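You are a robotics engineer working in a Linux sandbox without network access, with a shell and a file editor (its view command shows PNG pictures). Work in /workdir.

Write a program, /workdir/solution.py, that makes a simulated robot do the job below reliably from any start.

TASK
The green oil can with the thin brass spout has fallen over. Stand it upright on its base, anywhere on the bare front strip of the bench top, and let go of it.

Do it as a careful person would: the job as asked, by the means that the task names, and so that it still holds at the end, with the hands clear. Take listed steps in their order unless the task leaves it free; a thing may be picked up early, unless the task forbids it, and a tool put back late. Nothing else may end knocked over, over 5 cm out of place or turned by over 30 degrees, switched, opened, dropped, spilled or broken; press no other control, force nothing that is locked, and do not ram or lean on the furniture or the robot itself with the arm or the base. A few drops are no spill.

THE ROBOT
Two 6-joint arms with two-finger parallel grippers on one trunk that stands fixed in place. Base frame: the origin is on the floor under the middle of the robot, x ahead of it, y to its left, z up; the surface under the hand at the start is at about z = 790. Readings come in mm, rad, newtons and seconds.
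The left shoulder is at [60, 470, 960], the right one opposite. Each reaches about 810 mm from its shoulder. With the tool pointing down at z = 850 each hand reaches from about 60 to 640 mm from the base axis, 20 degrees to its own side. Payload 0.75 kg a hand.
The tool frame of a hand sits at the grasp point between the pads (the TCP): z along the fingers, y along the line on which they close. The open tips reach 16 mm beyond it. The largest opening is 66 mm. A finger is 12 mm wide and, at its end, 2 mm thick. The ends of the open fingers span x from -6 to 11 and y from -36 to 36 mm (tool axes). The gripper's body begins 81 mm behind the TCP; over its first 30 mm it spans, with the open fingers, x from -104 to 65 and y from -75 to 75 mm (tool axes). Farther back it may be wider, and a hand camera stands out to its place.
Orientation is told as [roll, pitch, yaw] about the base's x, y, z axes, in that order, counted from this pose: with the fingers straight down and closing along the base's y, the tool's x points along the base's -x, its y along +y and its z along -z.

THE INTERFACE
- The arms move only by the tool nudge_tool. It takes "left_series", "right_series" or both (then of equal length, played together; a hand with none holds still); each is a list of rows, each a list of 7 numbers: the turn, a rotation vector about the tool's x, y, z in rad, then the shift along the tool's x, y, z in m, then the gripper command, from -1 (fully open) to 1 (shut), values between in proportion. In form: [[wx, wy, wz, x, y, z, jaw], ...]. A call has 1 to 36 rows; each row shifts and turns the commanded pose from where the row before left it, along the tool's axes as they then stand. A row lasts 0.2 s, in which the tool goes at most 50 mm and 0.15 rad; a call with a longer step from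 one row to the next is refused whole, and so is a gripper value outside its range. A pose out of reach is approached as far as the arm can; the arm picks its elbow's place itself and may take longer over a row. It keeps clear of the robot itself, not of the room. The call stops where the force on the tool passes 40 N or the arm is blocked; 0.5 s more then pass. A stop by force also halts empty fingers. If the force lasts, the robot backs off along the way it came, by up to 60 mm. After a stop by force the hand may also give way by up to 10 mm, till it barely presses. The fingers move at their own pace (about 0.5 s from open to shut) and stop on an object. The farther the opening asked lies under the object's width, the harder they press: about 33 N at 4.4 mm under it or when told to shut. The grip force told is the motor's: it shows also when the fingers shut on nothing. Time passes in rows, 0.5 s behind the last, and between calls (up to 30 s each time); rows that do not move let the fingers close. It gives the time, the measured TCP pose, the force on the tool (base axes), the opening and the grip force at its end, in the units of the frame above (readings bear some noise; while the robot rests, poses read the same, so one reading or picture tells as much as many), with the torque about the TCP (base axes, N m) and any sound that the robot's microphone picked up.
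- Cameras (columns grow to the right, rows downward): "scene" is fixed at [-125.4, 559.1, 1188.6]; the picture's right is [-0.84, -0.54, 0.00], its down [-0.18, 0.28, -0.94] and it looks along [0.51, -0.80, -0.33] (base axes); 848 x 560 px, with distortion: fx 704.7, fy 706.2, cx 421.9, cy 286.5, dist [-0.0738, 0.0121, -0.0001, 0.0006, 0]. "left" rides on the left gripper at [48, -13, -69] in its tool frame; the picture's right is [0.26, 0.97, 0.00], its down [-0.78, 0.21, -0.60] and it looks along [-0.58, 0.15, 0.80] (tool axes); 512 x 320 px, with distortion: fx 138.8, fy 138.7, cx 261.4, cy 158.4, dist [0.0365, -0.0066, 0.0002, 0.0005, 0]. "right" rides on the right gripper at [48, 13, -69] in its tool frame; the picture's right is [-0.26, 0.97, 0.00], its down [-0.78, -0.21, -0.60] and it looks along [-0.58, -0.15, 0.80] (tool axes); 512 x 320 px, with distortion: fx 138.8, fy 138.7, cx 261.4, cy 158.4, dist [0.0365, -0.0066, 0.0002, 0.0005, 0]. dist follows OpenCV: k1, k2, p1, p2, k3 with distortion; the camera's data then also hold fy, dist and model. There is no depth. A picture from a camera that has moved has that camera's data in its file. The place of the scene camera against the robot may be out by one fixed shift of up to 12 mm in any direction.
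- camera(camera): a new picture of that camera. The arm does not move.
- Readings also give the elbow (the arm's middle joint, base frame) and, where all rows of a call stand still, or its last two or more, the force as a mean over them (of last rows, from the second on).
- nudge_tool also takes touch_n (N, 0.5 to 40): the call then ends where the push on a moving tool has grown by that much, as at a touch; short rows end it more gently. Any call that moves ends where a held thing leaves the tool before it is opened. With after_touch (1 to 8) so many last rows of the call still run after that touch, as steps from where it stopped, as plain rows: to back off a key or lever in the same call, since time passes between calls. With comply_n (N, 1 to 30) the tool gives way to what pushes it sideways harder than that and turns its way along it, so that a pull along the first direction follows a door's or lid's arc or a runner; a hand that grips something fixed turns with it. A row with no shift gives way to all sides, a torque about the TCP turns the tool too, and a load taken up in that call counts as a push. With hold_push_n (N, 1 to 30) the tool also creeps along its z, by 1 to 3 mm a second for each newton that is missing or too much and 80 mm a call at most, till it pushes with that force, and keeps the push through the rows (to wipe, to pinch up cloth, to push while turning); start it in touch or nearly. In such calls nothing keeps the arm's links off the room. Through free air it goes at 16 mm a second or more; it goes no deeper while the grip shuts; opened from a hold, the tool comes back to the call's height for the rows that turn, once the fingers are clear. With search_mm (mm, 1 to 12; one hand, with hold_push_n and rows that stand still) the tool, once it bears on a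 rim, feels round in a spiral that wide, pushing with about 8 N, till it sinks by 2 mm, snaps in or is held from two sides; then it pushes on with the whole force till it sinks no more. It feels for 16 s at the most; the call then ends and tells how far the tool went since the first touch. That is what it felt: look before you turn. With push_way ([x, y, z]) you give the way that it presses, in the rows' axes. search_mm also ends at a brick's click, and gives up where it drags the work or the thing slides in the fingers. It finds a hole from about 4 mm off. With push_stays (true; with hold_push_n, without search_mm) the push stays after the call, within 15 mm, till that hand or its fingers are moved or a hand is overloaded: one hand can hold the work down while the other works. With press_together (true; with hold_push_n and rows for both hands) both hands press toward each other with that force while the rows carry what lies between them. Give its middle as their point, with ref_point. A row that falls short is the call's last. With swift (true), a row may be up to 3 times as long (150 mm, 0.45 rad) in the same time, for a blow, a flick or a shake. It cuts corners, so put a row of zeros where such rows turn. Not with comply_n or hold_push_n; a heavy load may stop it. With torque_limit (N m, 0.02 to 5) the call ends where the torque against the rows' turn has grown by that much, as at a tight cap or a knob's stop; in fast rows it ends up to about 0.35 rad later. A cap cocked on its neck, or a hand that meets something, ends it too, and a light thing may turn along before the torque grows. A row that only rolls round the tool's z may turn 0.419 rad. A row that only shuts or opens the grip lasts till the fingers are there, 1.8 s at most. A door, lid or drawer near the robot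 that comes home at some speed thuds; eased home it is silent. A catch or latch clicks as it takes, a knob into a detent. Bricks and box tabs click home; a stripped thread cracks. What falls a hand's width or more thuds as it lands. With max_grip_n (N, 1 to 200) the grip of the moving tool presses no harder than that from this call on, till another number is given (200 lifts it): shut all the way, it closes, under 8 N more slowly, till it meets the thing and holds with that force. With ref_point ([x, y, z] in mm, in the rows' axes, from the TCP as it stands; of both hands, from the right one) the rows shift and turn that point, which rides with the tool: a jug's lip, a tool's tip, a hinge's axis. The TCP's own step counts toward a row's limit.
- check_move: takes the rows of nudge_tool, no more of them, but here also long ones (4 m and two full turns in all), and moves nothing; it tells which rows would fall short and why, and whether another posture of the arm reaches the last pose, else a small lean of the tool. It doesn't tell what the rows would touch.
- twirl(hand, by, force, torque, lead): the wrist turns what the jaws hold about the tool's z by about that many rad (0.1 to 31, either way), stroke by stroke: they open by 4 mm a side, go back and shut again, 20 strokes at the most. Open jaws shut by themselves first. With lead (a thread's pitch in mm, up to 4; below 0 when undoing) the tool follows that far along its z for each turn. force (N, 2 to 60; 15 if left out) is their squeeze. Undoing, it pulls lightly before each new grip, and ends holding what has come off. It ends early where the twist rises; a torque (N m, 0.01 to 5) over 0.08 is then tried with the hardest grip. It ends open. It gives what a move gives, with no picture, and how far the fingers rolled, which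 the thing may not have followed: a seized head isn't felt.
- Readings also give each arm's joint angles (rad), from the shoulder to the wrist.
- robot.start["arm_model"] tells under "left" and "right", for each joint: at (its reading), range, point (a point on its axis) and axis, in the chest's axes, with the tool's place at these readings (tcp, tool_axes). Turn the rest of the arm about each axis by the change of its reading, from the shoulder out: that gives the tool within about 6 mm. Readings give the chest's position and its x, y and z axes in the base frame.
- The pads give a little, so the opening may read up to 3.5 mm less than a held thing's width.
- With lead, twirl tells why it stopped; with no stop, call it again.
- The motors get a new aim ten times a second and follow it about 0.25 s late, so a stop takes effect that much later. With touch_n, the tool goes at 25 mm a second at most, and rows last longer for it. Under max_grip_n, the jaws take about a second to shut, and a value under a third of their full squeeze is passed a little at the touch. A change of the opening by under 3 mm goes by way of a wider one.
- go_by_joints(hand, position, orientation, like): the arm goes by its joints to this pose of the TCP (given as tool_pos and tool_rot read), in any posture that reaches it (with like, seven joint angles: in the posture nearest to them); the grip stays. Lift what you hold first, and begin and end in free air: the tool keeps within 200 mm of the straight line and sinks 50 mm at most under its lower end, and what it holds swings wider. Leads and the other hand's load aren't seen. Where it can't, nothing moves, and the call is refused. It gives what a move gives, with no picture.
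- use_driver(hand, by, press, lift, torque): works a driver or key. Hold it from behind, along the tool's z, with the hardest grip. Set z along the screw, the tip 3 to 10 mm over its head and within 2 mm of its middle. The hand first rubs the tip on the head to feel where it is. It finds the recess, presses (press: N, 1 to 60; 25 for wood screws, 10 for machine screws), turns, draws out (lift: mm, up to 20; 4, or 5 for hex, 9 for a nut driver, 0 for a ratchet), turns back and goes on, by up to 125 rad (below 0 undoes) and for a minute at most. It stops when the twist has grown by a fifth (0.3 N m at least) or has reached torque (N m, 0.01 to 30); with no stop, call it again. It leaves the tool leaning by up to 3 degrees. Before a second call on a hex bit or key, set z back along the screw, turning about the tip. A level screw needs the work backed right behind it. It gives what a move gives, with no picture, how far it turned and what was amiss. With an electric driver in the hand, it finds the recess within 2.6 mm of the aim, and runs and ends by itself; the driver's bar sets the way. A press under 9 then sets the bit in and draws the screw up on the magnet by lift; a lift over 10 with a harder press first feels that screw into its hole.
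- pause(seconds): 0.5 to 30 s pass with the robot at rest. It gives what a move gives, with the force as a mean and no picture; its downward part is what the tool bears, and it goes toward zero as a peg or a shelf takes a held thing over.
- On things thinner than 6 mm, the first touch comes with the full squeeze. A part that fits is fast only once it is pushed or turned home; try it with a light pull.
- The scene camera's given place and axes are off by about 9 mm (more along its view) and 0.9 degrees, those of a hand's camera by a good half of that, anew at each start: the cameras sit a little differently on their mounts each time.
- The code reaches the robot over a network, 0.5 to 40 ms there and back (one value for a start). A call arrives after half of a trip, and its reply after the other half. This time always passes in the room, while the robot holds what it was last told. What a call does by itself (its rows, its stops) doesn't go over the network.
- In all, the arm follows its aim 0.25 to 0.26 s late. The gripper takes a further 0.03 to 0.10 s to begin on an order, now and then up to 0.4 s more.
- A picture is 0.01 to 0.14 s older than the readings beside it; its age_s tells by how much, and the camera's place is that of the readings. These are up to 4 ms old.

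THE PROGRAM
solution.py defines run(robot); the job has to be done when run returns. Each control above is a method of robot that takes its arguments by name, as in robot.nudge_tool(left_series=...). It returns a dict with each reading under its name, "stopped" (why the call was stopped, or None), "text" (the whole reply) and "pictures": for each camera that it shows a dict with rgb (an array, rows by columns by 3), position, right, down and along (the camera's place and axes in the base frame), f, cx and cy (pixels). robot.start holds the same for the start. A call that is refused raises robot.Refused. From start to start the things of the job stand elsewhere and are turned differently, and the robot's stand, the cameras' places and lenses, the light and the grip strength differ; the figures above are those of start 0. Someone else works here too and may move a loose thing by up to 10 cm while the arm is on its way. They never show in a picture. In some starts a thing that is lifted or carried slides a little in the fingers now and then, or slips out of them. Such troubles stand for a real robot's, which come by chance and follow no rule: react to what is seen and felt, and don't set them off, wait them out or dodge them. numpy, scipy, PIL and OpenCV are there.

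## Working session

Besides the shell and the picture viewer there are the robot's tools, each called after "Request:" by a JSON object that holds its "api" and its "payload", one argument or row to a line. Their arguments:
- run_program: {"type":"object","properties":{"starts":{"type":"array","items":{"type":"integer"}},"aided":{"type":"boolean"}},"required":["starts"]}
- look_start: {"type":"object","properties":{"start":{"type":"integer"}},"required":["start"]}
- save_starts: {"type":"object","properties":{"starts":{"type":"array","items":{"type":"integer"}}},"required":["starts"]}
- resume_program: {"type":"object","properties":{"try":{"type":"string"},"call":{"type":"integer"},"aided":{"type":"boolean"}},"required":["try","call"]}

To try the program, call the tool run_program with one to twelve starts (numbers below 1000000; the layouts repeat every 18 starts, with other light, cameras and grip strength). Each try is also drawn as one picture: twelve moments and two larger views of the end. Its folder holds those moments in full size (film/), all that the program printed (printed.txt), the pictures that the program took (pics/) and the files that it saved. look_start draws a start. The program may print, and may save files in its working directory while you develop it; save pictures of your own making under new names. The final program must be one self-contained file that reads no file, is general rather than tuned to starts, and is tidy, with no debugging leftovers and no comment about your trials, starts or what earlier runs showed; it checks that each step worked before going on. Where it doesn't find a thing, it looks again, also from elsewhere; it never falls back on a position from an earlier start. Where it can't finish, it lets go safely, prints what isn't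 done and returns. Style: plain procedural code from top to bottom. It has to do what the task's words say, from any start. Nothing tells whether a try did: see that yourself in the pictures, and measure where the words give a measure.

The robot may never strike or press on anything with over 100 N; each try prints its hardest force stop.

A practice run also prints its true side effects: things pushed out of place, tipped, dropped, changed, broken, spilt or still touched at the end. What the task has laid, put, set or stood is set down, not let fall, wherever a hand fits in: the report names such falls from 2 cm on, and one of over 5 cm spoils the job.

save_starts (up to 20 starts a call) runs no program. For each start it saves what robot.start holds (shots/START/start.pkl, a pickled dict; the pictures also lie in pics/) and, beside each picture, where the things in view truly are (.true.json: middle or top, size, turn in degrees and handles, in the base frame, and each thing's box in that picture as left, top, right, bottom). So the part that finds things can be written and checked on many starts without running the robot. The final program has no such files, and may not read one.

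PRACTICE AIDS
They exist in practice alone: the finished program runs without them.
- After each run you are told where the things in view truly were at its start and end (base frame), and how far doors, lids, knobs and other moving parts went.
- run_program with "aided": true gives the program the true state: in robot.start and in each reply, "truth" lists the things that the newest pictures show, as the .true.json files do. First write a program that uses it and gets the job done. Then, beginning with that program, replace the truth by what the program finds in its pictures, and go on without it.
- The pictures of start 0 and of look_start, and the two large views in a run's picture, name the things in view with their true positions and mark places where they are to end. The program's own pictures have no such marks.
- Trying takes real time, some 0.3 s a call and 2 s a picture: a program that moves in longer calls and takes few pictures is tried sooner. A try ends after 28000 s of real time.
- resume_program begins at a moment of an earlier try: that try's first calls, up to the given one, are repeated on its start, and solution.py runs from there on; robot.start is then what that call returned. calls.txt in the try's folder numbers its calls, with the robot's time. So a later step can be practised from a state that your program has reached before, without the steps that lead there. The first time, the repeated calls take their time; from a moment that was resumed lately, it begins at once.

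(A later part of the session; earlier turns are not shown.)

View /workdir/dev/m.png

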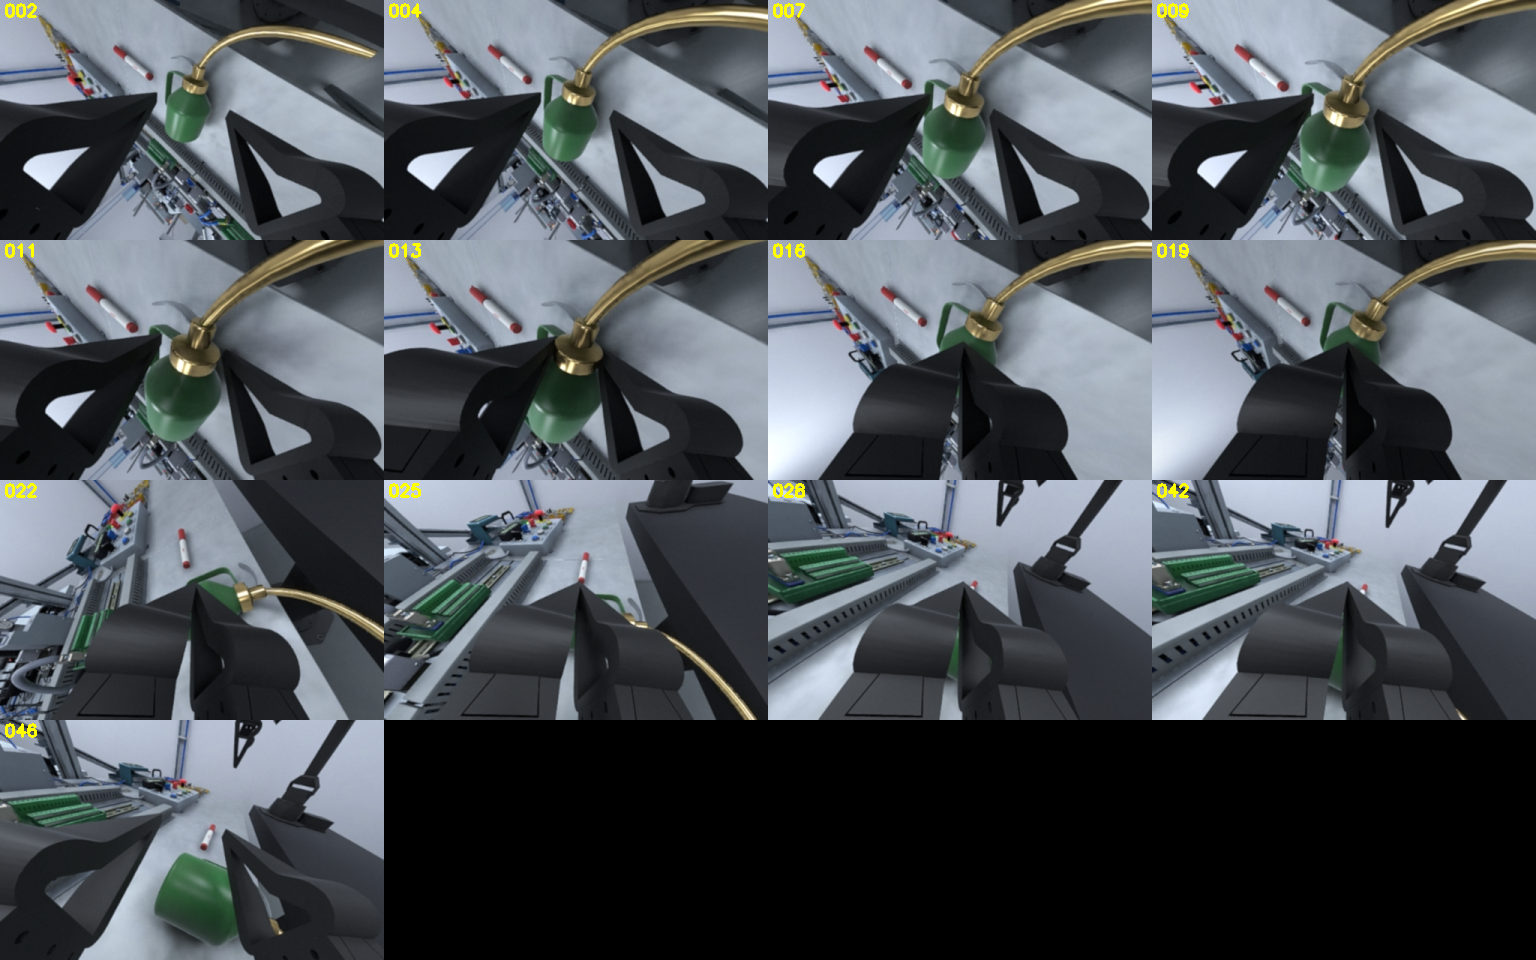

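```bash
cd /workdir; ls; ls dev runs; cat dev/p1_vision.py
```

```text
dev
pics
runs
shots
solution.py
start0
dev:
S.npy
calib_can.py
calib_fing.py
clear.py
exp.py
film.png
geo.py
hook.py
kin.py
last.sh
m.png
m_crop.png
m_left.png
m_rect.png
m_scene.png
mont.py
p1_vision.py
p2_motion.py
pics.py
seg.py
test_find.py

runs:
002_start0
003_start0
005_start0
006_start0
"""Stand the fallen oil can upright on the front strip of the bench.

Lengths are in mm, in the base frame. A pose is a pair (position, rotation matrix).
The can's frame has its origin in the middle of the base, z up its axis and x toward the handle.
"""
import cv2
import numpy as np
from scipy.interpolate import CubicSpline
from scipy.ndimage import gaussian_filter1d, map_coordinates
from scipy.spatial.transform import Rotation

BENCH_Z = 790.0
UP = np.array([0.0, 0.0, 1.0])

# The can's shape: (radius, height) of its round parts, (x, height) along its thin parts.
RADIUS = 38.5
BODY = np.array([[36.1, 0.0], [RADIUS, 2.5], [RADIUS, 69.3], [14.1, 100.6]])
COLLAR = np.array([[19.5, 98.5], [19.5, 111.0]])
STEM = np.array([[8.3, 111.0], [8.3, 132.0]])
SPOUT = np.array([[-3.7, 135.4], [-15.4, 155.3], [-34.6, 171.5], [-61.4, 180.8], [-90.9, 183.1], [-118.8, 181.5]])
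HANDLE = np.array([[19.5, 106.4], [48.5, 103.2], [61.9, 93.8], [62.9, 69.3], [62.9, 37.5], [55.8, 26.1], [40.8, 19.6]])
LEVER = np.array([[8.0, 127.0], [25.0, 131.0], [45.0, 128.0], [62.0, 120.0]])

# Edges of an open finger that its hand's camera sees against the background (tool axes, +y finger).
FINGER_EDGES = [([6.95, 35.57, 16.43], [13.38, 48.64, -14.69], np.linspace(0.08, 1, 12)),
                ([6.01, 33.0, 16.58], [-2.56, 33.0, 16.71], np.linspace(0.3, 0.7, 3)),
                ([-2.56, 33.0, 16.71], [-16.13, 36.59, -21.37], np.linspace(0.08, 1, 12))]


# ---------------------------------------------------------------- geometry

def unit(v):
    return v / (np.linalg.norm(v, axis=-1, keepdims=True) + 1e-12)


def turn(rotvec):
    return Rotation.from_rotvec(rotvec).as_matrix()


def rotvec(R):
    return Rotation.from_matrix(R).as_rotvec()


def chain(a, b):
    return a[0] + a[1] @ b[0], a[1] @ b[1]


def invert(a):
    return -a[1].T @ a[0], a[1].T


def place(pose, points):
    return pose[0] + points @ pose[1].T


def apart(a, b):
    """Distance in mm and angle in rad between two poses."""
    return np.linalg.norm(a[0] - b[0]), np.linalg.norm(rotvec(a[1] @ b[1].T))


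def lying_axes(heading, roll):
    """Axes of a can that lies with its top toward the heading; at roll 0 its handle points up."""
    axis = np.array([np.cos(heading), np.sin(heading), 0.0])
    handle = turn(axis * roll) @ UP
    return np.c_[handle, np.cross(axis, handle), axis]


def rings(profile):
    a = np.linspace(0, 2 * np.pi, 60, endpoint=False)
    return np.concatenate([np.c_[r * np.cos(a), r * np.sin(a), np.full(60, z)] for r, z in profile])


def in_can_plane(xz):
    return np.c_[xz[:, 0], np.zeros(len(xz)), xz[:, 1]]


ROUND_PARTS = [rings(BODY), rings(COLLAR), rings(STEM)]
SPOUT_LINE = in_can_plane(CubicSpline(np.arange(6), SPOUT)(np.linspace(0, 5, 26)))
HANDLE_LINE = in_can_plane(np.array([np.interp(np.linspace(0, 6, 31), np.arange(7), c) for c in HANDLE.T]).T)


# ---------------------------------------------------------------- pictures

def make_view(picture, shift=None):
    """A picture's lens data, camera pose and colour maps; shift corrects the camera's mount."""
    pose = np.array(picture["position"], float), Rotation.from_matrix(
        np.array([picture["right"], picture["down"], picture["along"]], float).T).as_matrix()
    if shift is not None:
        pose = chain(pose, shift)
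    image = np.asarray(picture["rgb"], np.float32)
    some = image[::3, ::3].reshape(-1, 3)
    level = some.mean(1)
    grey = some[(level >= np.percentile(level, 65)) & (level <= np.percentile(level, 97))] + 1
    white = np.median(grey / grey.mean(1, keepdims=True), 0) * np.median(grey.mean(1))
    image = cv2.GaussianBlur(image, (0, 0), 0.6) / white
    r, g, b = image[..., 0], image[..., 1], image[..., 2]
    return {"pose": pose, "focal": np.array([picture["f"], picture.get("fy", picture["f"])]),
            "centre": np.array([picture["cx"], picture["cy"]]),
            "dist": np.array(picture.get("dist", np.zeros(5)), float), "size": np.array(image.shape[1::-1]),
            "image": image, "green": g - np.maximum(r, b), "brass": np.minimum(r, g) - b, "light": image.mean(2)}


def project(view, points):
    local = (np.asarray(points) - view["pose"][0]) @ view["pose"][1]
    depth = np.maximum(local[..., 2], 1.0)
    x, y = local[..., 0] / depth, local[..., 1] / depth
    k1, k2, p1, p2, k3 = view["dist"]
    r2 = np.minimum(x * x + y * y, 6.0)
    gain = 1 + k1 * r2 + k2 * r2 ** 2 + k3 * r2 ** 3
    xy = np.clip(x * y, -3, 3)
    bent = np.stack([x * gain + 2 * p1 * xy + p2 * (r2 + 2 * np.minimum(x * x, 6)),
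                     y * gain + 2 * p2 * xy + p1 * (r2 + 2 * np.minimum(y * y, 6))], -1)
    return bent * view["focal"] + view["centre"]


def sight_line(view, pixel):
    flat = ((np.asarray(pixel, float) - view["centre"]) / view["focal"]).reshape(1, 1, 2)
    x, y = cv2.undistortPoints(flat, np.eye(3), view["dist"]).ravel()
    return unit(view["pose"][1] @ [x, y, 1.0])


def in_picture(view, pixels, margin=3):
    return np.all((pixels >= margin) & (pixels <= view["size"] - 1 - margin), axis=-1)


def sample(image, pixels):
    return map_coordinates(image, [pixels[..., 1], pixels[..., 0]], order=1, mode="nearest")


def across(pixels, normals, offsets):
    return pixels[:, None] + normals[:, None] * offsets[None, :, None]


def normals_of(tangents):
    return unit(tangents[:, ::-1] * [1, -1])


def peak_offset(values, index, offsets):
    """Sub-sample place of the peak at the given index in each row."""
    rows = np.arange(len(values))
    a, b, c = values[rows, index - 1], values[rows, index], values[rows, index + 1]
    return offsets[index] + 0.25 * np.clip((a - c) / np.minimum(a - 2 * b + c, -1e-9), -2, 2)


def robust_step(misses, scale, prior):
    """One Gauss-Newton step over six numbers; misses and prior give residuals for a trial step."""
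    def linear(f):
        now = f(np.zeros(6))
        return now, np.array([(f(0.05 * e) - now) / 0.05 for e in np.eye(6)]).T
    r, J = linear(misses)
    s, K = linear(prior)
    w = 1 / (1 + (r / scale) ** 2)
    return -np.linalg.solve(J.T @ (J * w[:, None]) + K.T @ K + 0.01 * np.eye(6), J.T @ (w * r) + K.T @ s)


def fit_mount(picture, tool):
    """How the hand camera truly sits against its given place, from the outline of the open fingers."""
    view = make_view(picture)
    given = chain(invert(tool), view["pose"])
    points, ahead, inner = [], [], []
    for side in ([1, 1, 1], [1, -1, 1]):
        for a, b, shares in FINGER_EDGES:
            for share in shares:
                points.append((a + share * np.subtract(b, a)) * side)
                ahead.append(points[-1] + unit(np.subtract(b, a)) * side)
                inner.append(np.multiply([2, 38, 0], side))
    points, ahead, inner = np.array(points), np.array(ahead), np.array(inner, float)

    def seen(x, which):
        return project(dict(view, pose=chain(given, (x[:3], turn(x[3:] / 100)))), which)

    def outline(x):
        pixels = seen(x, points)
        normals = normals_of(seen(x, ahead) - pixels)
        return pixels, normals * np.sign(((pixels - seen(x, inner)) * normals).sum(1))[:, None]

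    log_light = np.log(view["light"] + 0.05)
    best, x = -np.inf, np.zeros(6)
    slide = np.stack(np.meshgrid(np.arange(-12, 13, 1.5), np.arange(-12, 13, 1.5)), -1).reshape(-1, 2)
    for depth in np.arange(-24, 25, 3.0):
        normals = outline(np.array([0, 0, depth, 0, 0, 0]))[1]
        shifts = np.c_[slide, np.full(len(slide), depth)]
        pixels = seen(np.zeros(6), points - (shifts @ given[1].T)[:, None])
        contrast = np.clip(sample(log_light, pixels + 2 * normals) - sample(log_light, pixels - 2 * normals), -1, 1)
        if contrast.sum(1).max() > best:
            best, x = contrast.sum(1).max(), np.r_[shifts[contrast.sum(1).argmax()], 0, 0, 0]

    good = 0.0
    for reach in (5, 4, 3, 3, 2, 2):
        pixels, normals = outline(x)
        offsets = np.arange(-reach - 3, reach + 3.1, 0.5)
        light = sample(view["light"], across(pixels, normals, offsets))
        rise = gaussian_filter1d(light, 1.0, order=1, axis=1, mode="nearest")
        index = 6 + np.argmax(rise[:, 6:-6], 1)
        rows = np.arange(len(index))
        found = light[rows, index + 5] > np.maximum(2 * light[rows, index - 5], 0.3)
        if found.sum() < 15:
            return (np.zeros(3), np.eye(3)), 0.0
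        edge = pixels + peak_offset(rise, index, offsets)[:, None] * normals

        def misses(step):
            return ((seen(x + step, points) - edge) * normals).sum(1)[found]
        x = x + robust_step(misses, reach / 5, lambda step: (x + step) * [0.15, 0.15, 0.07, 1, 1, 1])
        good = np.sum(np.abs(misses(np.zeros(6))) < 0.5) / len(points)
    return (x[:3], turn(x[3:] / 100)), good


def hidden_by_can(points, eye):
    """Which points (can frame) the round parts hide from the eye."""
    way = points[:, None] + unit(eye - points)[:, None] * np.arange(2, 130, 3.0)[None, :, None]
    radius = np.interp(way[..., 2], [0, 0.1, 69.3, 98.4, 98.5, 111, 111.1, 132, 132.1],
                       [0, RADIUS, RADIUS, 16, 19.5, 19.5, 8.3, 8.3, 0])
    return np.any(np.hypot(way[..., 0], way[..., 1]) < radius - 1, 1)


def depth_inside(hull, pixels):
    return np.array([cv2.pointPolygonTest(hull, (float(x), float(y)), True) for x, y in pixels])


def trace_can(view, can, reach):
    """Find the outlines of body, collar and stem and the middle lines of spout and handle near a pose.

    Gives, for the model points in sight: part number, point, image normal, image match, whether found."""
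    eye = (view["pose"][0] - can[0]) @ can[1]
    shapes = [project(view, place(can, part)).astype(np.float32) for part in ROUND_PARTS]
    hulls = [cv2.convexHull(shape) for shape in shapes]
    traced = []
    for part in range(5):
        if part < 3:
            loop = cv2.convexHull(shapes[part], returnPoints=False).ravel()
            loop = np.r_[loop, loop[0]]
            line, flat = ROUND_PARTS[part][loop], shapes[part][loop]
            length = np.r_[0, np.cumsum(np.linalg.norm(np.diff(flat, axis=0), axis=1) + 1e-6)]
            at = np.interp(np.linspace(0, length[-1], (70, 36, 16)[part], endpoint=False), length, np.arange(len(loop)))
        else:
            line = SPOUT_LINE if part == 3 else HANDLE_LINE
            flat = project(view, place(can, line))
            at = np.arange(len(line) - 1) + 0.5
        first = np.minimum(at.astype(int), len(line) - 2)
        points = line[first] + (at - first)[:, None] * (line[first + 1] - line[first])
        pixels = project(view, place(can, points))
        normals = normals_of(flat[first + 1] - flat[first])
        shown = in_picture(view, pixels) & ~hidden_by_can(points, eye)
        for other in ([1], [2], [1], [0, 1, 2], [0, 1, 2])[part]:
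            shown &= depth_inside(hulls[other], pixels) < (-2 if part < 3 else -4)
        if part == 2:
            shown &= points[:, 2] < STEM[1, 1] - 2
        colour = view["green" if part in (0, 4) else "brass"]
        rows = np.arange(len(points))
        if part < 3:
            normals *= np.sign(((pixels - shapes[part].mean(0)) * normals).sum(1))[:, None]
            offsets = np.arange(-reach - 3, reach + 3.1, 0.5)
            strip = across(pixels, normals, offsets)
            tone, light = sample(colour, strip), sample(view["light"], strip)
            fall = -gaussian_filter1d(tone, 1.2, order=1, axis=1, mode="nearest")
            index = 6 + np.argmax(fall[:, 6:-6], 1)
            offset = peak_offset(fall, index, offsets)
            found = (fall[rows, index] > 0.004) & (tone[rows, index + 5] < 0.4 * tone[rows, index - 5])
            found &= fall[rows, index] >= np.maximum(fall[rows, index - 1], fall[rows, index + 1])
            # Where something black borders the outline it may be a finger in front of the can.
            shown &= np.where(found, light[rows, index + 5], light[:, len(offsets) // 2]) > 0.2
        else:
            offsets = np.arange(-reach - 14, reach + 14.1, 0.5)
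            strip = across(pixels, normals, offsets)
            tone = sample(colour, strip)
            index = 28 + np.argmax(tone[:, 28:-28], 1)
            low = tone < 0.3 * tone[rows, index][:, None]
            columns = np.arange(len(offsets))
            left = np.where(low & (columns < index[:, None]), columns, -1).max(1)
            right = np.where(low & (columns > index[:, None]), columns, len(offsets)).min(1)
            found = (tone[rows, index] > 0.03) & (left >= 0) & (right < len(offsets))
            offset = offsets[0] + 0.25 * (left + right)
            shown &= found | (sample(view["light"], pixels) > 0.2)
        match = pixels + offset[:, None] * normals
        found &= in_picture(view, match, 2)
        traced.append([a[shown] for a in (np.full(len(points), part), points, normals, match, found)])
    return [np.concatenate(column) for column in zip(*traced)]


def fit_can(view, can, reaches=(14, 12, 10, 8, 6, 5, 4, 3, 3), lying=False):
    """Draw a guessed pose onto the can in the picture. Gives the pose and a quality from 0 to 1."""
    def moved(step):
        middle, spin = can[0] + 70 * can[1][:, 2], turn(step[3:] / 100)
        return middle + step[:3] + spin @ (can[0] - middle), spin @ can[1]

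    def prior(step):
        position, axes = moved(step)
        resting = [(position[2] + 50 * axes[2, 2] - BENCH_Z - RADIUS) / 15, axes[2, 2] / 0.15]
        return np.r_[0.2 * step, np.multiply(resting, lying)]

    for reach in reaches:
        part, points, normals, match, found = trace_can(view, can, reach)
        if found.sum() < 15:
            return can, 0.0

        def misses(step):
            return ((project(view, place(moved(step), points)) - match) * normals).sum(1)[found]
        can = moved(robust_step(misses, reach / 3, prior))
    hit = found & (np.abs(((project(view, place(can, points)) - match) * normals).sum(1)) < 1.3)
    groups = ((part == 0, 35), ((part == 1) | (part == 2), 8), (part >= 3, 12))
    shares = [hit[group].sum() / max(group.sum(), least) for group, least in groups]
    return can, float(np.dot(shares, [0.5, 0.2, 0.3]))


def search_can(view):
    """Look for the can, lying or standing, anywhere on the bench. Gives the pose and its quality."""
    green = view["green"] / (view["light"] + 0.1) > 0.1
    brass = view["brass"] / (view["light"] + 0.1) > 0.15
    count, _, stats, middles = cv2.connectedComponentsWithStats(green.astype(np.uint8))
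    far_green, far_brass = (cv2.distanceTransform((~m).astype(np.uint8), cv2.DIST_L2, 3) for m in (green, brass))
    angles = np.linspace(0, 2 * np.pi, 24, endpoint=False)
    tries = np.array([lying_axes(h, r) for h in angles for r in angles] + [turn(UP * h) for h in angles])
    marks = [(far_brass, np.array([[0, 0, 105.0], [0, 0, 120.0]])), (far_brass, SPOUT_LINE[::3]),
             (far_green, HANDLE_LINE[4:26:3])]
    guesses = []
    for blob in 1 + np.argsort(-stats[1:, cv2.CC_STAT_AREA])[:6]:
        way = sight_line(view, middles[blob])
        if way[2] > -0.1:
            continue
        middle = view["pose"][0] + way * (BENCH_Z + RADIUS + 3 - view["pose"][0][2]) / way[2]
        scale = view["focal"][0] / ((middle - view["pose"][0]) @ view["pose"][1][:, 2])
        if not (0.2 < stats[blob, cv2.CC_STAT_AREA] / (6500 * scale ** 2) < 3.5 and 100 < middle[0] < 700):
            continue
        bases = middle - 46 * tries[:, :, 2]
        costs = np.zeros(len(tries))
        for distance, points in marks:
            pixels = project(view, bases[:, None] + np.einsum("nij,kj->nki", tries, points))
            miss = np.minimum(sample(distance, pixels) / scale, 30)
            costs += np.where(in_picture(view, pixels, 0), miss, 12).mean(1)
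        picked = []
        for i in np.argsort(costs):
            if len(picked) < 4 and all(np.trace(tries[i] @ tries[j].T) < 2.5 for j in picked):
                picked.append(i)
                guesses.append((costs[i], (bases[i], tries[i]), scale))
    best = None, 0.0
    for _, guess, scale in sorted(guesses, key=lambda g: g[0])[:6]:
        reaches = np.maximum(np.round(scale * np.array([16, 14, 12, 10, 8, 6, 4, 3, 2, 0, 0])), 3)
        can, quality = fit_can(view, guess, reaches, lying=guess[1][2, 2] < 0.5)
        if quality > best[1] and abs(can[0][2] + 45 * can[1][2, 2] - BENCH_Z - 42) < 45:
            best = can, quality
        if best[1] > 0.9:
            break
    return best
```

```bash
cd /workdir; cat dev/p2_motion.py; cat dev/hook.py; cat dev/exp.py
```

```text
# ---------------------------------------------------------------- the arm

JOINTS = [0, 1, 3, 4, 5, 6]          # the readings list one joint that is fixed
TOOL_DOWN = np.diag([-1.0, 1.0, -1.0])
OPEN = 66.0


def tool_pose(reply, hand):
    return (np.array(reply[hand + "_tool_pos"], float),
            Rotation.from_euler("xyz", reply[hand + "_tool_rot"]).as_matrix() @ TOOL_DOWN)


def make_arm(robot, hand):
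    """All that is known of one arm: its joints' geometry, its readings and what it was last told."""
    model = robot.start["arm_model"][hand]
    chest = np.array(robot.start["chest position"], float), np.array(robot.start["chest axes"], float).T
    arm = {"robot": robot, "hand": hand, "opening": OPEN, "mount": None,
           "zero": np.array(model["at"])[JOINTS], "range": np.array(model["range"])[JOINTS],
           "points": place(chest, np.array(model["point"])[JOINTS]),
           "axes": unit(np.array(model["axis"])[JOINTS] @ chest[1].T),
           "tcp": chain(chest, (np.array(model["tcp"]), Rotation.from_matrix(np.array(model["tool_axes"]).T).as_matrix())),
           "play": np.array([[3, 16, 8, 2, 4, 2]] * 2) / 1000}
    take_readings(arm, robot.start)
    arm["aim"] = arm["pose"]
    return arm


def take_readings(arm, reply):
    hand = arm["hand"]
    arm["pose"] = tool_pose(reply, hand)
    arm["joints"] = np.array(reply[hand + "_joint angles"])[JOINTS]
    arm["width"] = reply[hand + "_grip_width"]


def forward(arm, joints):
    """The tool's pose, the Jacobian and the joints' places at these joint angles."""
    frame, points, axes = (np.zeros(3), np.eye(3)), [], []
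    for point, axis, spin in zip(arm["points"], arm["axes"], turn(arm["axes"] * (joints - arm["zero"])[:, None])):
        points.append(place(frame, point))
        axes.append(frame[1] @ axis)
        frame = chain(frame, (point - spin @ point, spin))
    tool, points, axes = chain(frame, arm["tcp"]), np.array(points), np.array(axes)
    return tool, np.r_[np.cross(axes, tool[0] - points).T, axes.T], points


def joint_change(jacobian, start, goal, damping=4.0):
    weights = np.array([1, 1, 1, 200, 200, 200])
    J = jacobian * weights[:, None]
    error = np.r_[goal[0] - start[0], rotvec(goal[1] @ start[1].T)] * weights
    return np.linalg.solve(J.T @ J + damping * np.eye(6), J.T @ error)


def solve_joints(arm, goal, joints):
    """Joint angles for a pose, found from nearby ones; also the Jacobian and whether they get there."""
    for _ in range(25):
        tool, jacobian, _ = forward(arm, joints)
        distance, angle = apart(tool, goal)
        if distance < 0.1 and angle < 0.001:
            return joints, jacobian, True
        step = joint_change(jacobian, tool, goal)
        joints = joints + step / max(1.0, np.abs(step).max() / 0.4)
    return joints, jacobian, False


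def between(a, b, share):
    return a[0] + share * (b[0] - a[0]), turn(share * rotvec(b[1] @ a[1].T)) @ a[1]


def line(a, b, step=15.0, swing=0.08):
    distance, angle = apart(a, b)
    count = int(max(1, np.ceil(distance / step), np.ceil(angle / swing)))
    return [between(a, b, (i + 1) / count) for i in range(count)]


def send(arm, aims, **options):
    """Play commanded poses as rows. Gives why the call was stopped, or None."""
    rows, aim = [], arm["aim"]
    for goal in aims:
        for pose in line(aim, goal, 45.0, 0.14):
            shift, spin = chain(invert(aim), pose)
            rows.append([*map(float, rotvec(spin)), *map(float, shift / 1000), float(1 - 2 * arm["opening"] / OPEN)])
            aim = pose
    for first in range(0, len(rows), 36):
        reply = arm["robot"].nudge_tool(**{arm["hand"] + "_series": rows[first:first + 36]}, **options)
        take_readings(arm, reply)
        if reply["stopped"]:
            arm["aim"] = arm["pose"]
            return reply["stopped"]
    arm["aim"] = aim
    return None


def follow(arm, poses, **options):
    """Go through poses, leading each joint by the play that its friction causes in that direction."""
    joints, jacobian, _ = solve_joints(arm, arm["pose"], arm["joints"])
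    lead = joint_change(jacobian, arm["pose"], arm["aim"], 300.0)
    mark, start, travel, aims = joints, joints, np.zeros(6), []
    for pose in poses:
        joints, jacobian, _ = solve_joints(arm, pose, joints)
        change = joints - mark
        rising, falling = change > 0.0015, change < -0.0015
        lead = np.where(rising, np.maximum(lead, arm["play"][0]), np.where(falling, np.minimum(lead, -arm["play"][1]), lead))
        lead = np.clip(lead, -0.06, 0.06)
        travel = np.where(rising | falling, np.where(travel * change > 0, travel, 0) + change, travel)
        mark = np.where(rising | falling, joints, mark)
        offset = jacobian @ lead
        aims.append((pose[0] + offset[:3], turn(offset[3:]) @ pose[1]))
    stopped = send(arm, aims + aims[-1:], **options)
    if not stopped:
        lag = joint_change(jacobian, arm["pose"], arm["aim"], 300.0)
        for side, sign in enumerate((1, -1)):
            learnt = np.clip(0.4 * arm["play"][side] + 0.6 * 0.85 * sign * lag, 0, 0.04)
            arm["play"][side] = np.where(sign * travel > 0.03, learnt, arm["play"][side])
    return stopped


def go_to(arm, goal, step=15.0, within=4.0):
    """Move straight to a pose and correct what the soft joints leave over."""
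    for _ in range(4):
        stopped = follow(arm, line(arm["pose"], goal, step))
        distance, angle = apart(arm["pose"], goal)
        if stopped or (distance < within and angle < within / 100):
            return stopped
    return None


def set_opening(arm, opening, **options):
    arm["opening"] = opening
    return send(arm, [arm["aim"]] * 3, **options)


def hand_view(arm):
    return make_view(arm["robot"].camera(camera=arm["hand"])["pictures"][arm["hand"]], arm["mount"])


# ---- development hooks
import pickle as _pk
np.set_printoptions(suppress=True, precision=1, linewidth=200)
_T = {}
def _true_pose(o):
    c=np.array(o['centre']);h=np.array(o['handles'][0]);d=h-c
    yaw=np.radians(o['yaw']);t=np.radians(o['tilt']);best=None
    for az in np.radians(np.arange(0,360,1.0)):
        a=np.array([np.cos(az)*np.sin(t),np.sin(az)*np.sin(t),np.cos(t)])
        x=d-(d@a)*a;x/=np.linalg.norm(x)
        e=abs(d@a+33)+(abs(np.angle(np.exp(1j*(np.arctan2(x[1],x[0])-yaw))))*90*np.hypot(x[0],x[1]))
        if best is None or e<best[0]: best=(e,a,x)
    e,a,x=best
    return c-93*a+30.5*x,np.c_[x,np.cross(a,x),a]
def _truth(reply):
    for o in reply.get('truth') or []:
        if o['name']=='oil can': _T['can']=o
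_take=take_readings
def take_readings(arm,reply):
    _take(arm,reply);_truth(reply);h=arm['hand'];_T['r']=reply
_send=send
def send(arm,aims,**k):
    s=_send(arm,aims,**k);r=_T['r'];h=arm['hand'];o=_T.get('can')
    print(f"   t={r['t']} n={len(aims)} {h[0]} p={arm['pose'][0]} lag={arm['aim'][0]-arm['pose'][0]} F={r[h+'_wrist_force']} w={arm['width']}/{r[h+'_finger_force']} q={np.degrees(arm['joints']).round(0)}",s or '',r.get('sound') or '',(o['centre'],o['yaw'],o['tilt'],o['handles'][0][2]) if o else '')
    return s

def collar_grasp(th,be,depth,zc=105,flip=False):
    th,be=np.radians([th,be]);n=np.array([np.cos(th),np.sin(th),0])
    z=-(np.cos(be)*n+np.sin(be)*UP);x=(np.cos(be)*UP-np.sin(be)*n)*(-1 if flip else 1)
    R=np.c_[x,np.cross(z,x),z]
    return np.array([0,0,zc])-R@[2,0,depth],R
def handle_grasp(be,depth,zc,flip):
    p,R=collar_grasp(90,be,depth,zc,flip);return p+[62.9,0,0],R
def run(robot):
    arm=make_arm(robot,'left')
    arm['mount'],g=fit_mount(robot.start['pictures']['left'],arm['pose']);print(arm['mount'][0],g)
    can=_true_pose(_T['can'])
    G,op=MODE
    for back in [90,50,25,10,0]:
        goal=chain(can,chain(G,(np.array([0,0,-back]),np.eye(3))))
        if back==25: arm['opening']=op
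        go_to(arm,goal,15 if back>30 else 5,2);print('err',arm['pose'][0]-goal[0],np.degrees(apart(arm['pose'],goal)[1]),arm['play']*1000)
        c,q=fit_can(hand_view(arm),can);print(back,'q',q,c[0]-can[0],np.degrees(rotvec(c[1]@can[1].T)));can=c if q>0.5 else can
    set_opening(arm,0)
    def look():
        nonlocal held
        c,q=fit_can(hand_view(arm),chain(arm['pose'],held));held=chain(invert(arm['pose']),c)
        d=chain(G,held);print('held q',q,d[0]+105*d[1][:,2],np.degrees(rotvec(d[1])),'axis',c[1][:,2]*100);robot.camera(camera='scene')
        return c
    held=chain(invert(arm['pose']),can);c=look()
    goal=arm["pose"][0]+[0,0,LIFT],arm['pose'][1];go_to(arm,goal,5);c=look()
    T0=arm['pose'];Q=rotvec(turn(np.cross(c[1][:,2],UP)/np.linalg.norm(np.cross(c[1][:,2],UP))*np.arccos(c[1][2,2])))
    E=turn(Q)@T0[1];az=np.arctan2(E[1,2],E[0,2]);E=turn(UP*(np.radians(AZ)-az))@E
    Tend=np.array([TX,130,790+G[0][2]+30]),E
    for s in [.25,.5,.75,1]:
        go_to(arm,between(T0,Tend,s),10);c=look()
    for i in range(10):
        follow(arm,line(arm['pose'],(arm['pose'][0]-[0,0,4],arm['pose'][1]),2))
    look();send(arm,[arm['pose']]);set_opening(arm,op);look()
    go_to(arm,chain(arm['pose'],(np.array([0,0,-60]),np.eye(3))),5)
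```

```bash
cd /workdir; cat dev/clear.py; cat dev/kin.py; cat dev/geo.py; cat dev/last.sh dev/pics.py; cat dev/test_find.py
```

```text
from geo import *
from kin import *
np.set_printoptions(suppress=True,linewidth=220,precision=1)
PROFILE=np.array([[0,0],[38.5,0],[38.5,69.5],[14,100.5],[19.5,98.5],[19.5,111],[8.3,111],[8.3,132],[0,132]])
HANDLE=np.array([[19.5,106.5],[48.5,103.5],[62,94],[63,69],[63,37.5],[56,26],[40,19.5]])
SPOUT=np.array([[-3.7,135.5],[-15.4,155.3],[-34.6,171.5],[-61.4,180.8],[-91,183],[-121,181.5]])
LEVER=np.array([[8,127],[25,131],[45,128],[62,120]])
def segd(Q,L):
    a=L[:-1];d=np.diff(L,axis=0);v=Q[:,None]-a
    t=np.clip((v*d).sum(2)/(d*d).sum(1),0,1)
    return np.linalg.norm(v-t[...,None]*d,axis=2).min(1)
def gaps(P):
    rz=np.c_[np.hypot(P[:,0],P[:,1]),P[:,2]];xz=P[:,[0,2]]
    body=segd(rz,PROFILE[:4])*np.where((rz[:,0]<np.interp(rz[:,1],[69.5,100.5],[38.5,14]))&(rz[:,1]>0)&(rz[:,1]<100),-1,1)
    strap=lambda L:np.hypot(segd(xz,L),np.maximum(abs(P[:,1])-7,0))-1
    return np.array([body.min(),strap(HANDLE).min(),strap(LEVER).min(),np.hypot(segd(xz,SPOUT),P[:,1]).min()-4])
def box(x,y,z,s=8):
    g=[np.linspace(a,b,int((b-a)/s)+2) for a,b in(x,y,z)]
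    return np.array(np.meshgrid(*g)).reshape(3,-1).T
def fingers(w):
    P=[]
    for z in np.r_[np.arange(16,-30,-3),np.arange(-32,-80,-6)]:
        hx=np.interp(-z,[-16,45,80],[6,30,30]);yi=w/2+(16-z)*0.1;yo=w/2+np.interp(-z,[-16,30,50],[2,23,26])
        for sg in(-1,1):
            for x in np.linspace(-hx,hx,7):
                for y in np.linspace(yi,yo,3): P.append([x,sg*y,z])
    return np.array(P)
BODY=np.r_[box((-33,33),(-75,75),(-102,-78)),box((44,68),(-28,0),(-92,-66)),box((-125,-60),(-22,22),(-150,-95),12),box((-35,25),(-30,30),(-220,-100),15)]
def grasp(th,be,depth,zc=105):
    th,be=np.radians([th,be]);n=np.array([-np.sin(th),np.cos(th),0]);a=np.array([0,0,1.])
    z=-(np.cos(be)*n+np.sin(be)*a);x=np.cos(be)*a-np.sin(be)*n
    return np.array([0,0,zc])-depth*z,np.c_[x,np.cross(z,x),z]
if __name__=='__main__':
    d,o,t=load(0);cam=d['pictures']['scene']
    for uv in [(640,258),(255,555),(620,290),(830,322)]:
        r=rays(cam,[uv])[0];print(uv,cam['position']+r*(833-cam['position'][2])/r[2])
    A=Arm(d);p,R=true_pose(o);print(R)
    FO,FC=fingers(66),fingers(37)
    for th in [-35,-45,-55,-65]:
      for be in [0,15,25,35,45]:
        g,G=grasp(180+th if R[2,1]<0 else -th,be,6)
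        go=np.min([gaps(g+(np.r_[FO,BODY]-[0,0,b])@G.T) for b in(0,15,30,50)],0);gc=gaps(g+FC@G.T)
        W=p+(g+np.r_[FO,BODY]@G.T)@R.T
        q=A.ik(p+R@g,R@G,A.at)
        print(th,be,'open',go,'shut',gc,'table %.0f'%(W[:,2].min()-790),'plat %.0f'%np.maximum(W[:,0]-185,W[:,2]-835).min(),(R@G)[:,2]*100,None if q is None else np.degrees(q).round(0))
import numpy as np
from scipy.spatial.transform import Rotation as Rot
R0=np.diag([-1.,1,-1])
J=[0,1,3,4,5,6]
def pose(r,h='left'):
    return np.array(r[h+'_tool_pos']),Rot.from_euler('xyz',r[h+'_tool_rot']).as_matrix()@R0
def rodr(a,t):
    K=np.array([[0,-a[2],a[1]],[a[2],0,-a[0]],[-a[1],a[0],0]])
    return np.eye(3)+np.sin(t)*K+(1-np.cos(t))*K@K
class Arm:
    def __init__(s,start,h='left'):
        m=start['arm_model'][h];c=np.array(start['chest position'])
        s.at=np.array(m['at'])[J];s.rng=np.array(m['range'])[J];s.pt=np.array(m['point'])[J]+c;s.ax=np.array(m['axis'])[J]
        s.ax/=np.linalg.norm(s.ax,axis=1,keepdims=True)
        s.tcp=np.array(m['tcp'])+c;s.R=Rot.from_matrix(np.array(m['tool_axes']).T).as_matrix()
    def fk(s,q):
        R=np.eye(3);t=np.zeros(3);P=[];A=[]
        for i in range(6):
            P.append(R@s.pt[i]+t);A.append(R@s.ax[i])
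            Q=rodr(s.ax[i],q[i]-s.at[i]);t=t+R@(s.pt[i]-Q@s.pt[i]);R=R@Q
        p=R@s.tcp+t;P=np.array(P);A=np.array(A)
        return p,R@s.R,np.r_[np.cross(A,p-P).T,A.T],P
    def ik(s,p,R,q):
        q=np.array(q,float)
        for i in range(40):
            a,B,Jm,_=s.fk(q);e=np.r_[p-a,Rot.from_matrix(R@B.T).as_rotvec()]
            if np.abs(e[:3]).max()<0.02 and np.abs(e[3:]).max()<1e-4: return q
            W=np.array([1,1,1,200,200,200.]);Jw=Jm*W[:,None]
            d=np.linalg.solve(Jw.T@Jw+4*np.eye(6),Jw.T@(e*W));q=q+d*min(1,0.4/np.abs(d).max())
        return None
import numpy as np, cv2, pickle, json
from scipy.spatial.transform import Rotation as Rot
def project(cam,P):
    d=np.atleast_2d(P)-np.array(cam['position'])
    z=np.maximum(d@np.array(cam['along']),1e-3)
    x=d@np.array(cam['right'])/z;y=d@np.array(cam['down'])/z
    k1,k2,p1,p2,k3=cam['dist'];r2=x*x+y*y
    g=1+k1*r2+k2*r2**2+k3*r2**3
    return np.c_[cam['f']*(x*g+2*p1*x*y+p2*(r2+2*x*x))+cam['cx'],cam['fy']*(y*g+p1*(r2+2*y*y)+2*p2*x*y)+cam['cy']]
def rays(cam,uv):
    K=np.array([[cam['f'],0,cam['cx']],[0,cam['fy'],cam['cy']],[0,0,1]])
    n=cv2.undistortPoints(np.array(uv,float).reshape(-1,1,2),K,np.array(cam['dist'],float)).reshape(-1,2)
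    d=n[:,:1]*np.array(cam['right'])+n[:,1:]*np.array(cam['down'])+np.array(cam['along'])
    return d/np.linalg.norm(d,axis=1,keepdims=True)
def true_pose(o):
    c=np.array(o['centre']);h=np.array(o['handles'][0]);d=h-c
    yaw=np.radians(o['yaw']);t=np.radians(o['tilt'])
    best=None
    for az in np.radians(np.arange(0,360,0.5)):
        a=np.array([np.cos(az)*np.sin(t),np.sin(az)*np.sin(t),np.cos(t)])
        x=d-(d@a)*a;r=np.linalg.norm(x);x/=r
        e=abs(d@a+33)+(abs(np.angle(np.exp(1j*(np.arctan2(x[1],x[0])-yaw))))*90*np.hypot(x[0],x[1]))
        if best is None or e<best[0]: best=(e,a,x)
    e,a,x=best
    return c-93*a+30.5*x,np.c_[x,np.cross(a,x),a]
def load(s):
    d=pickle.load(open(f'/workdir/shots/{s}/start.pkl','rb'))
    t=json.load(open(f'/workdir/shots/{s}/pics/000_scene.true.json'))
    return d,[o for o in t['things'] if 'oil' in o['name']][0],t
#!/bin/bash
d=$(ls -d /workdir/runs/* | tail -${1:-1} | head -1); echo $d; cut -c1-${2:-260} $d/printed.txt
import sys,glob,os
from mont import *
d=sorted(glob.glob('/workdir/runs/*'))[-1] if len(sys.argv)<2 or sys.argv[1]=='-' else glob.glob(f'/workdir/runs/{sys.argv[1]}*')[0]
pat=sys.argv[2] if len(sys.argv)>2 else 'left'
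f=sorted(glob.glob(d+f'/pics/*{pat}.png'))
if len(sys.argv)>3: f=eval('f['+sys.argv[3]+']')
mont(f,'/workdir/dev/m.png',4 if len(f)>6 else 3,(0.75 if len(f)>6 else 1) if pat!='scene' else 0.5,[os.path.basename(x)[:3] for x in f])
from p1_vision import *
import geo,kin,os,time,sys
np.set_printoptions(suppress=True,linewidth=220,precision=0)
for s in sorted(map(int,os.listdir('../shots'))):
    d,o,t=geo.load(s);T=geo.true_pose(o);line=f'{s:3d}'
    for h in('scene','left','right'):
        sh=None;t0=time.time()
        if h!='scene':
            sh,g=fit_mount(d['pictures'][h],kin.pose(d,h));line+=f' m{g:.2f}'
        c,q=search_can(make_view(d['pictures'][h],sh))
        line+=f' {h[0]} q={q:.2f} '+(f'{str(c[0]+70*c[1][:,2]-T[0]-70*T[1][:,2]):17s} {np.degrees(apart(c,T)[1]):5.1f}' if c else ' '*23)+f' {time.time()-t0:.1f}s |'
    print(line)
```

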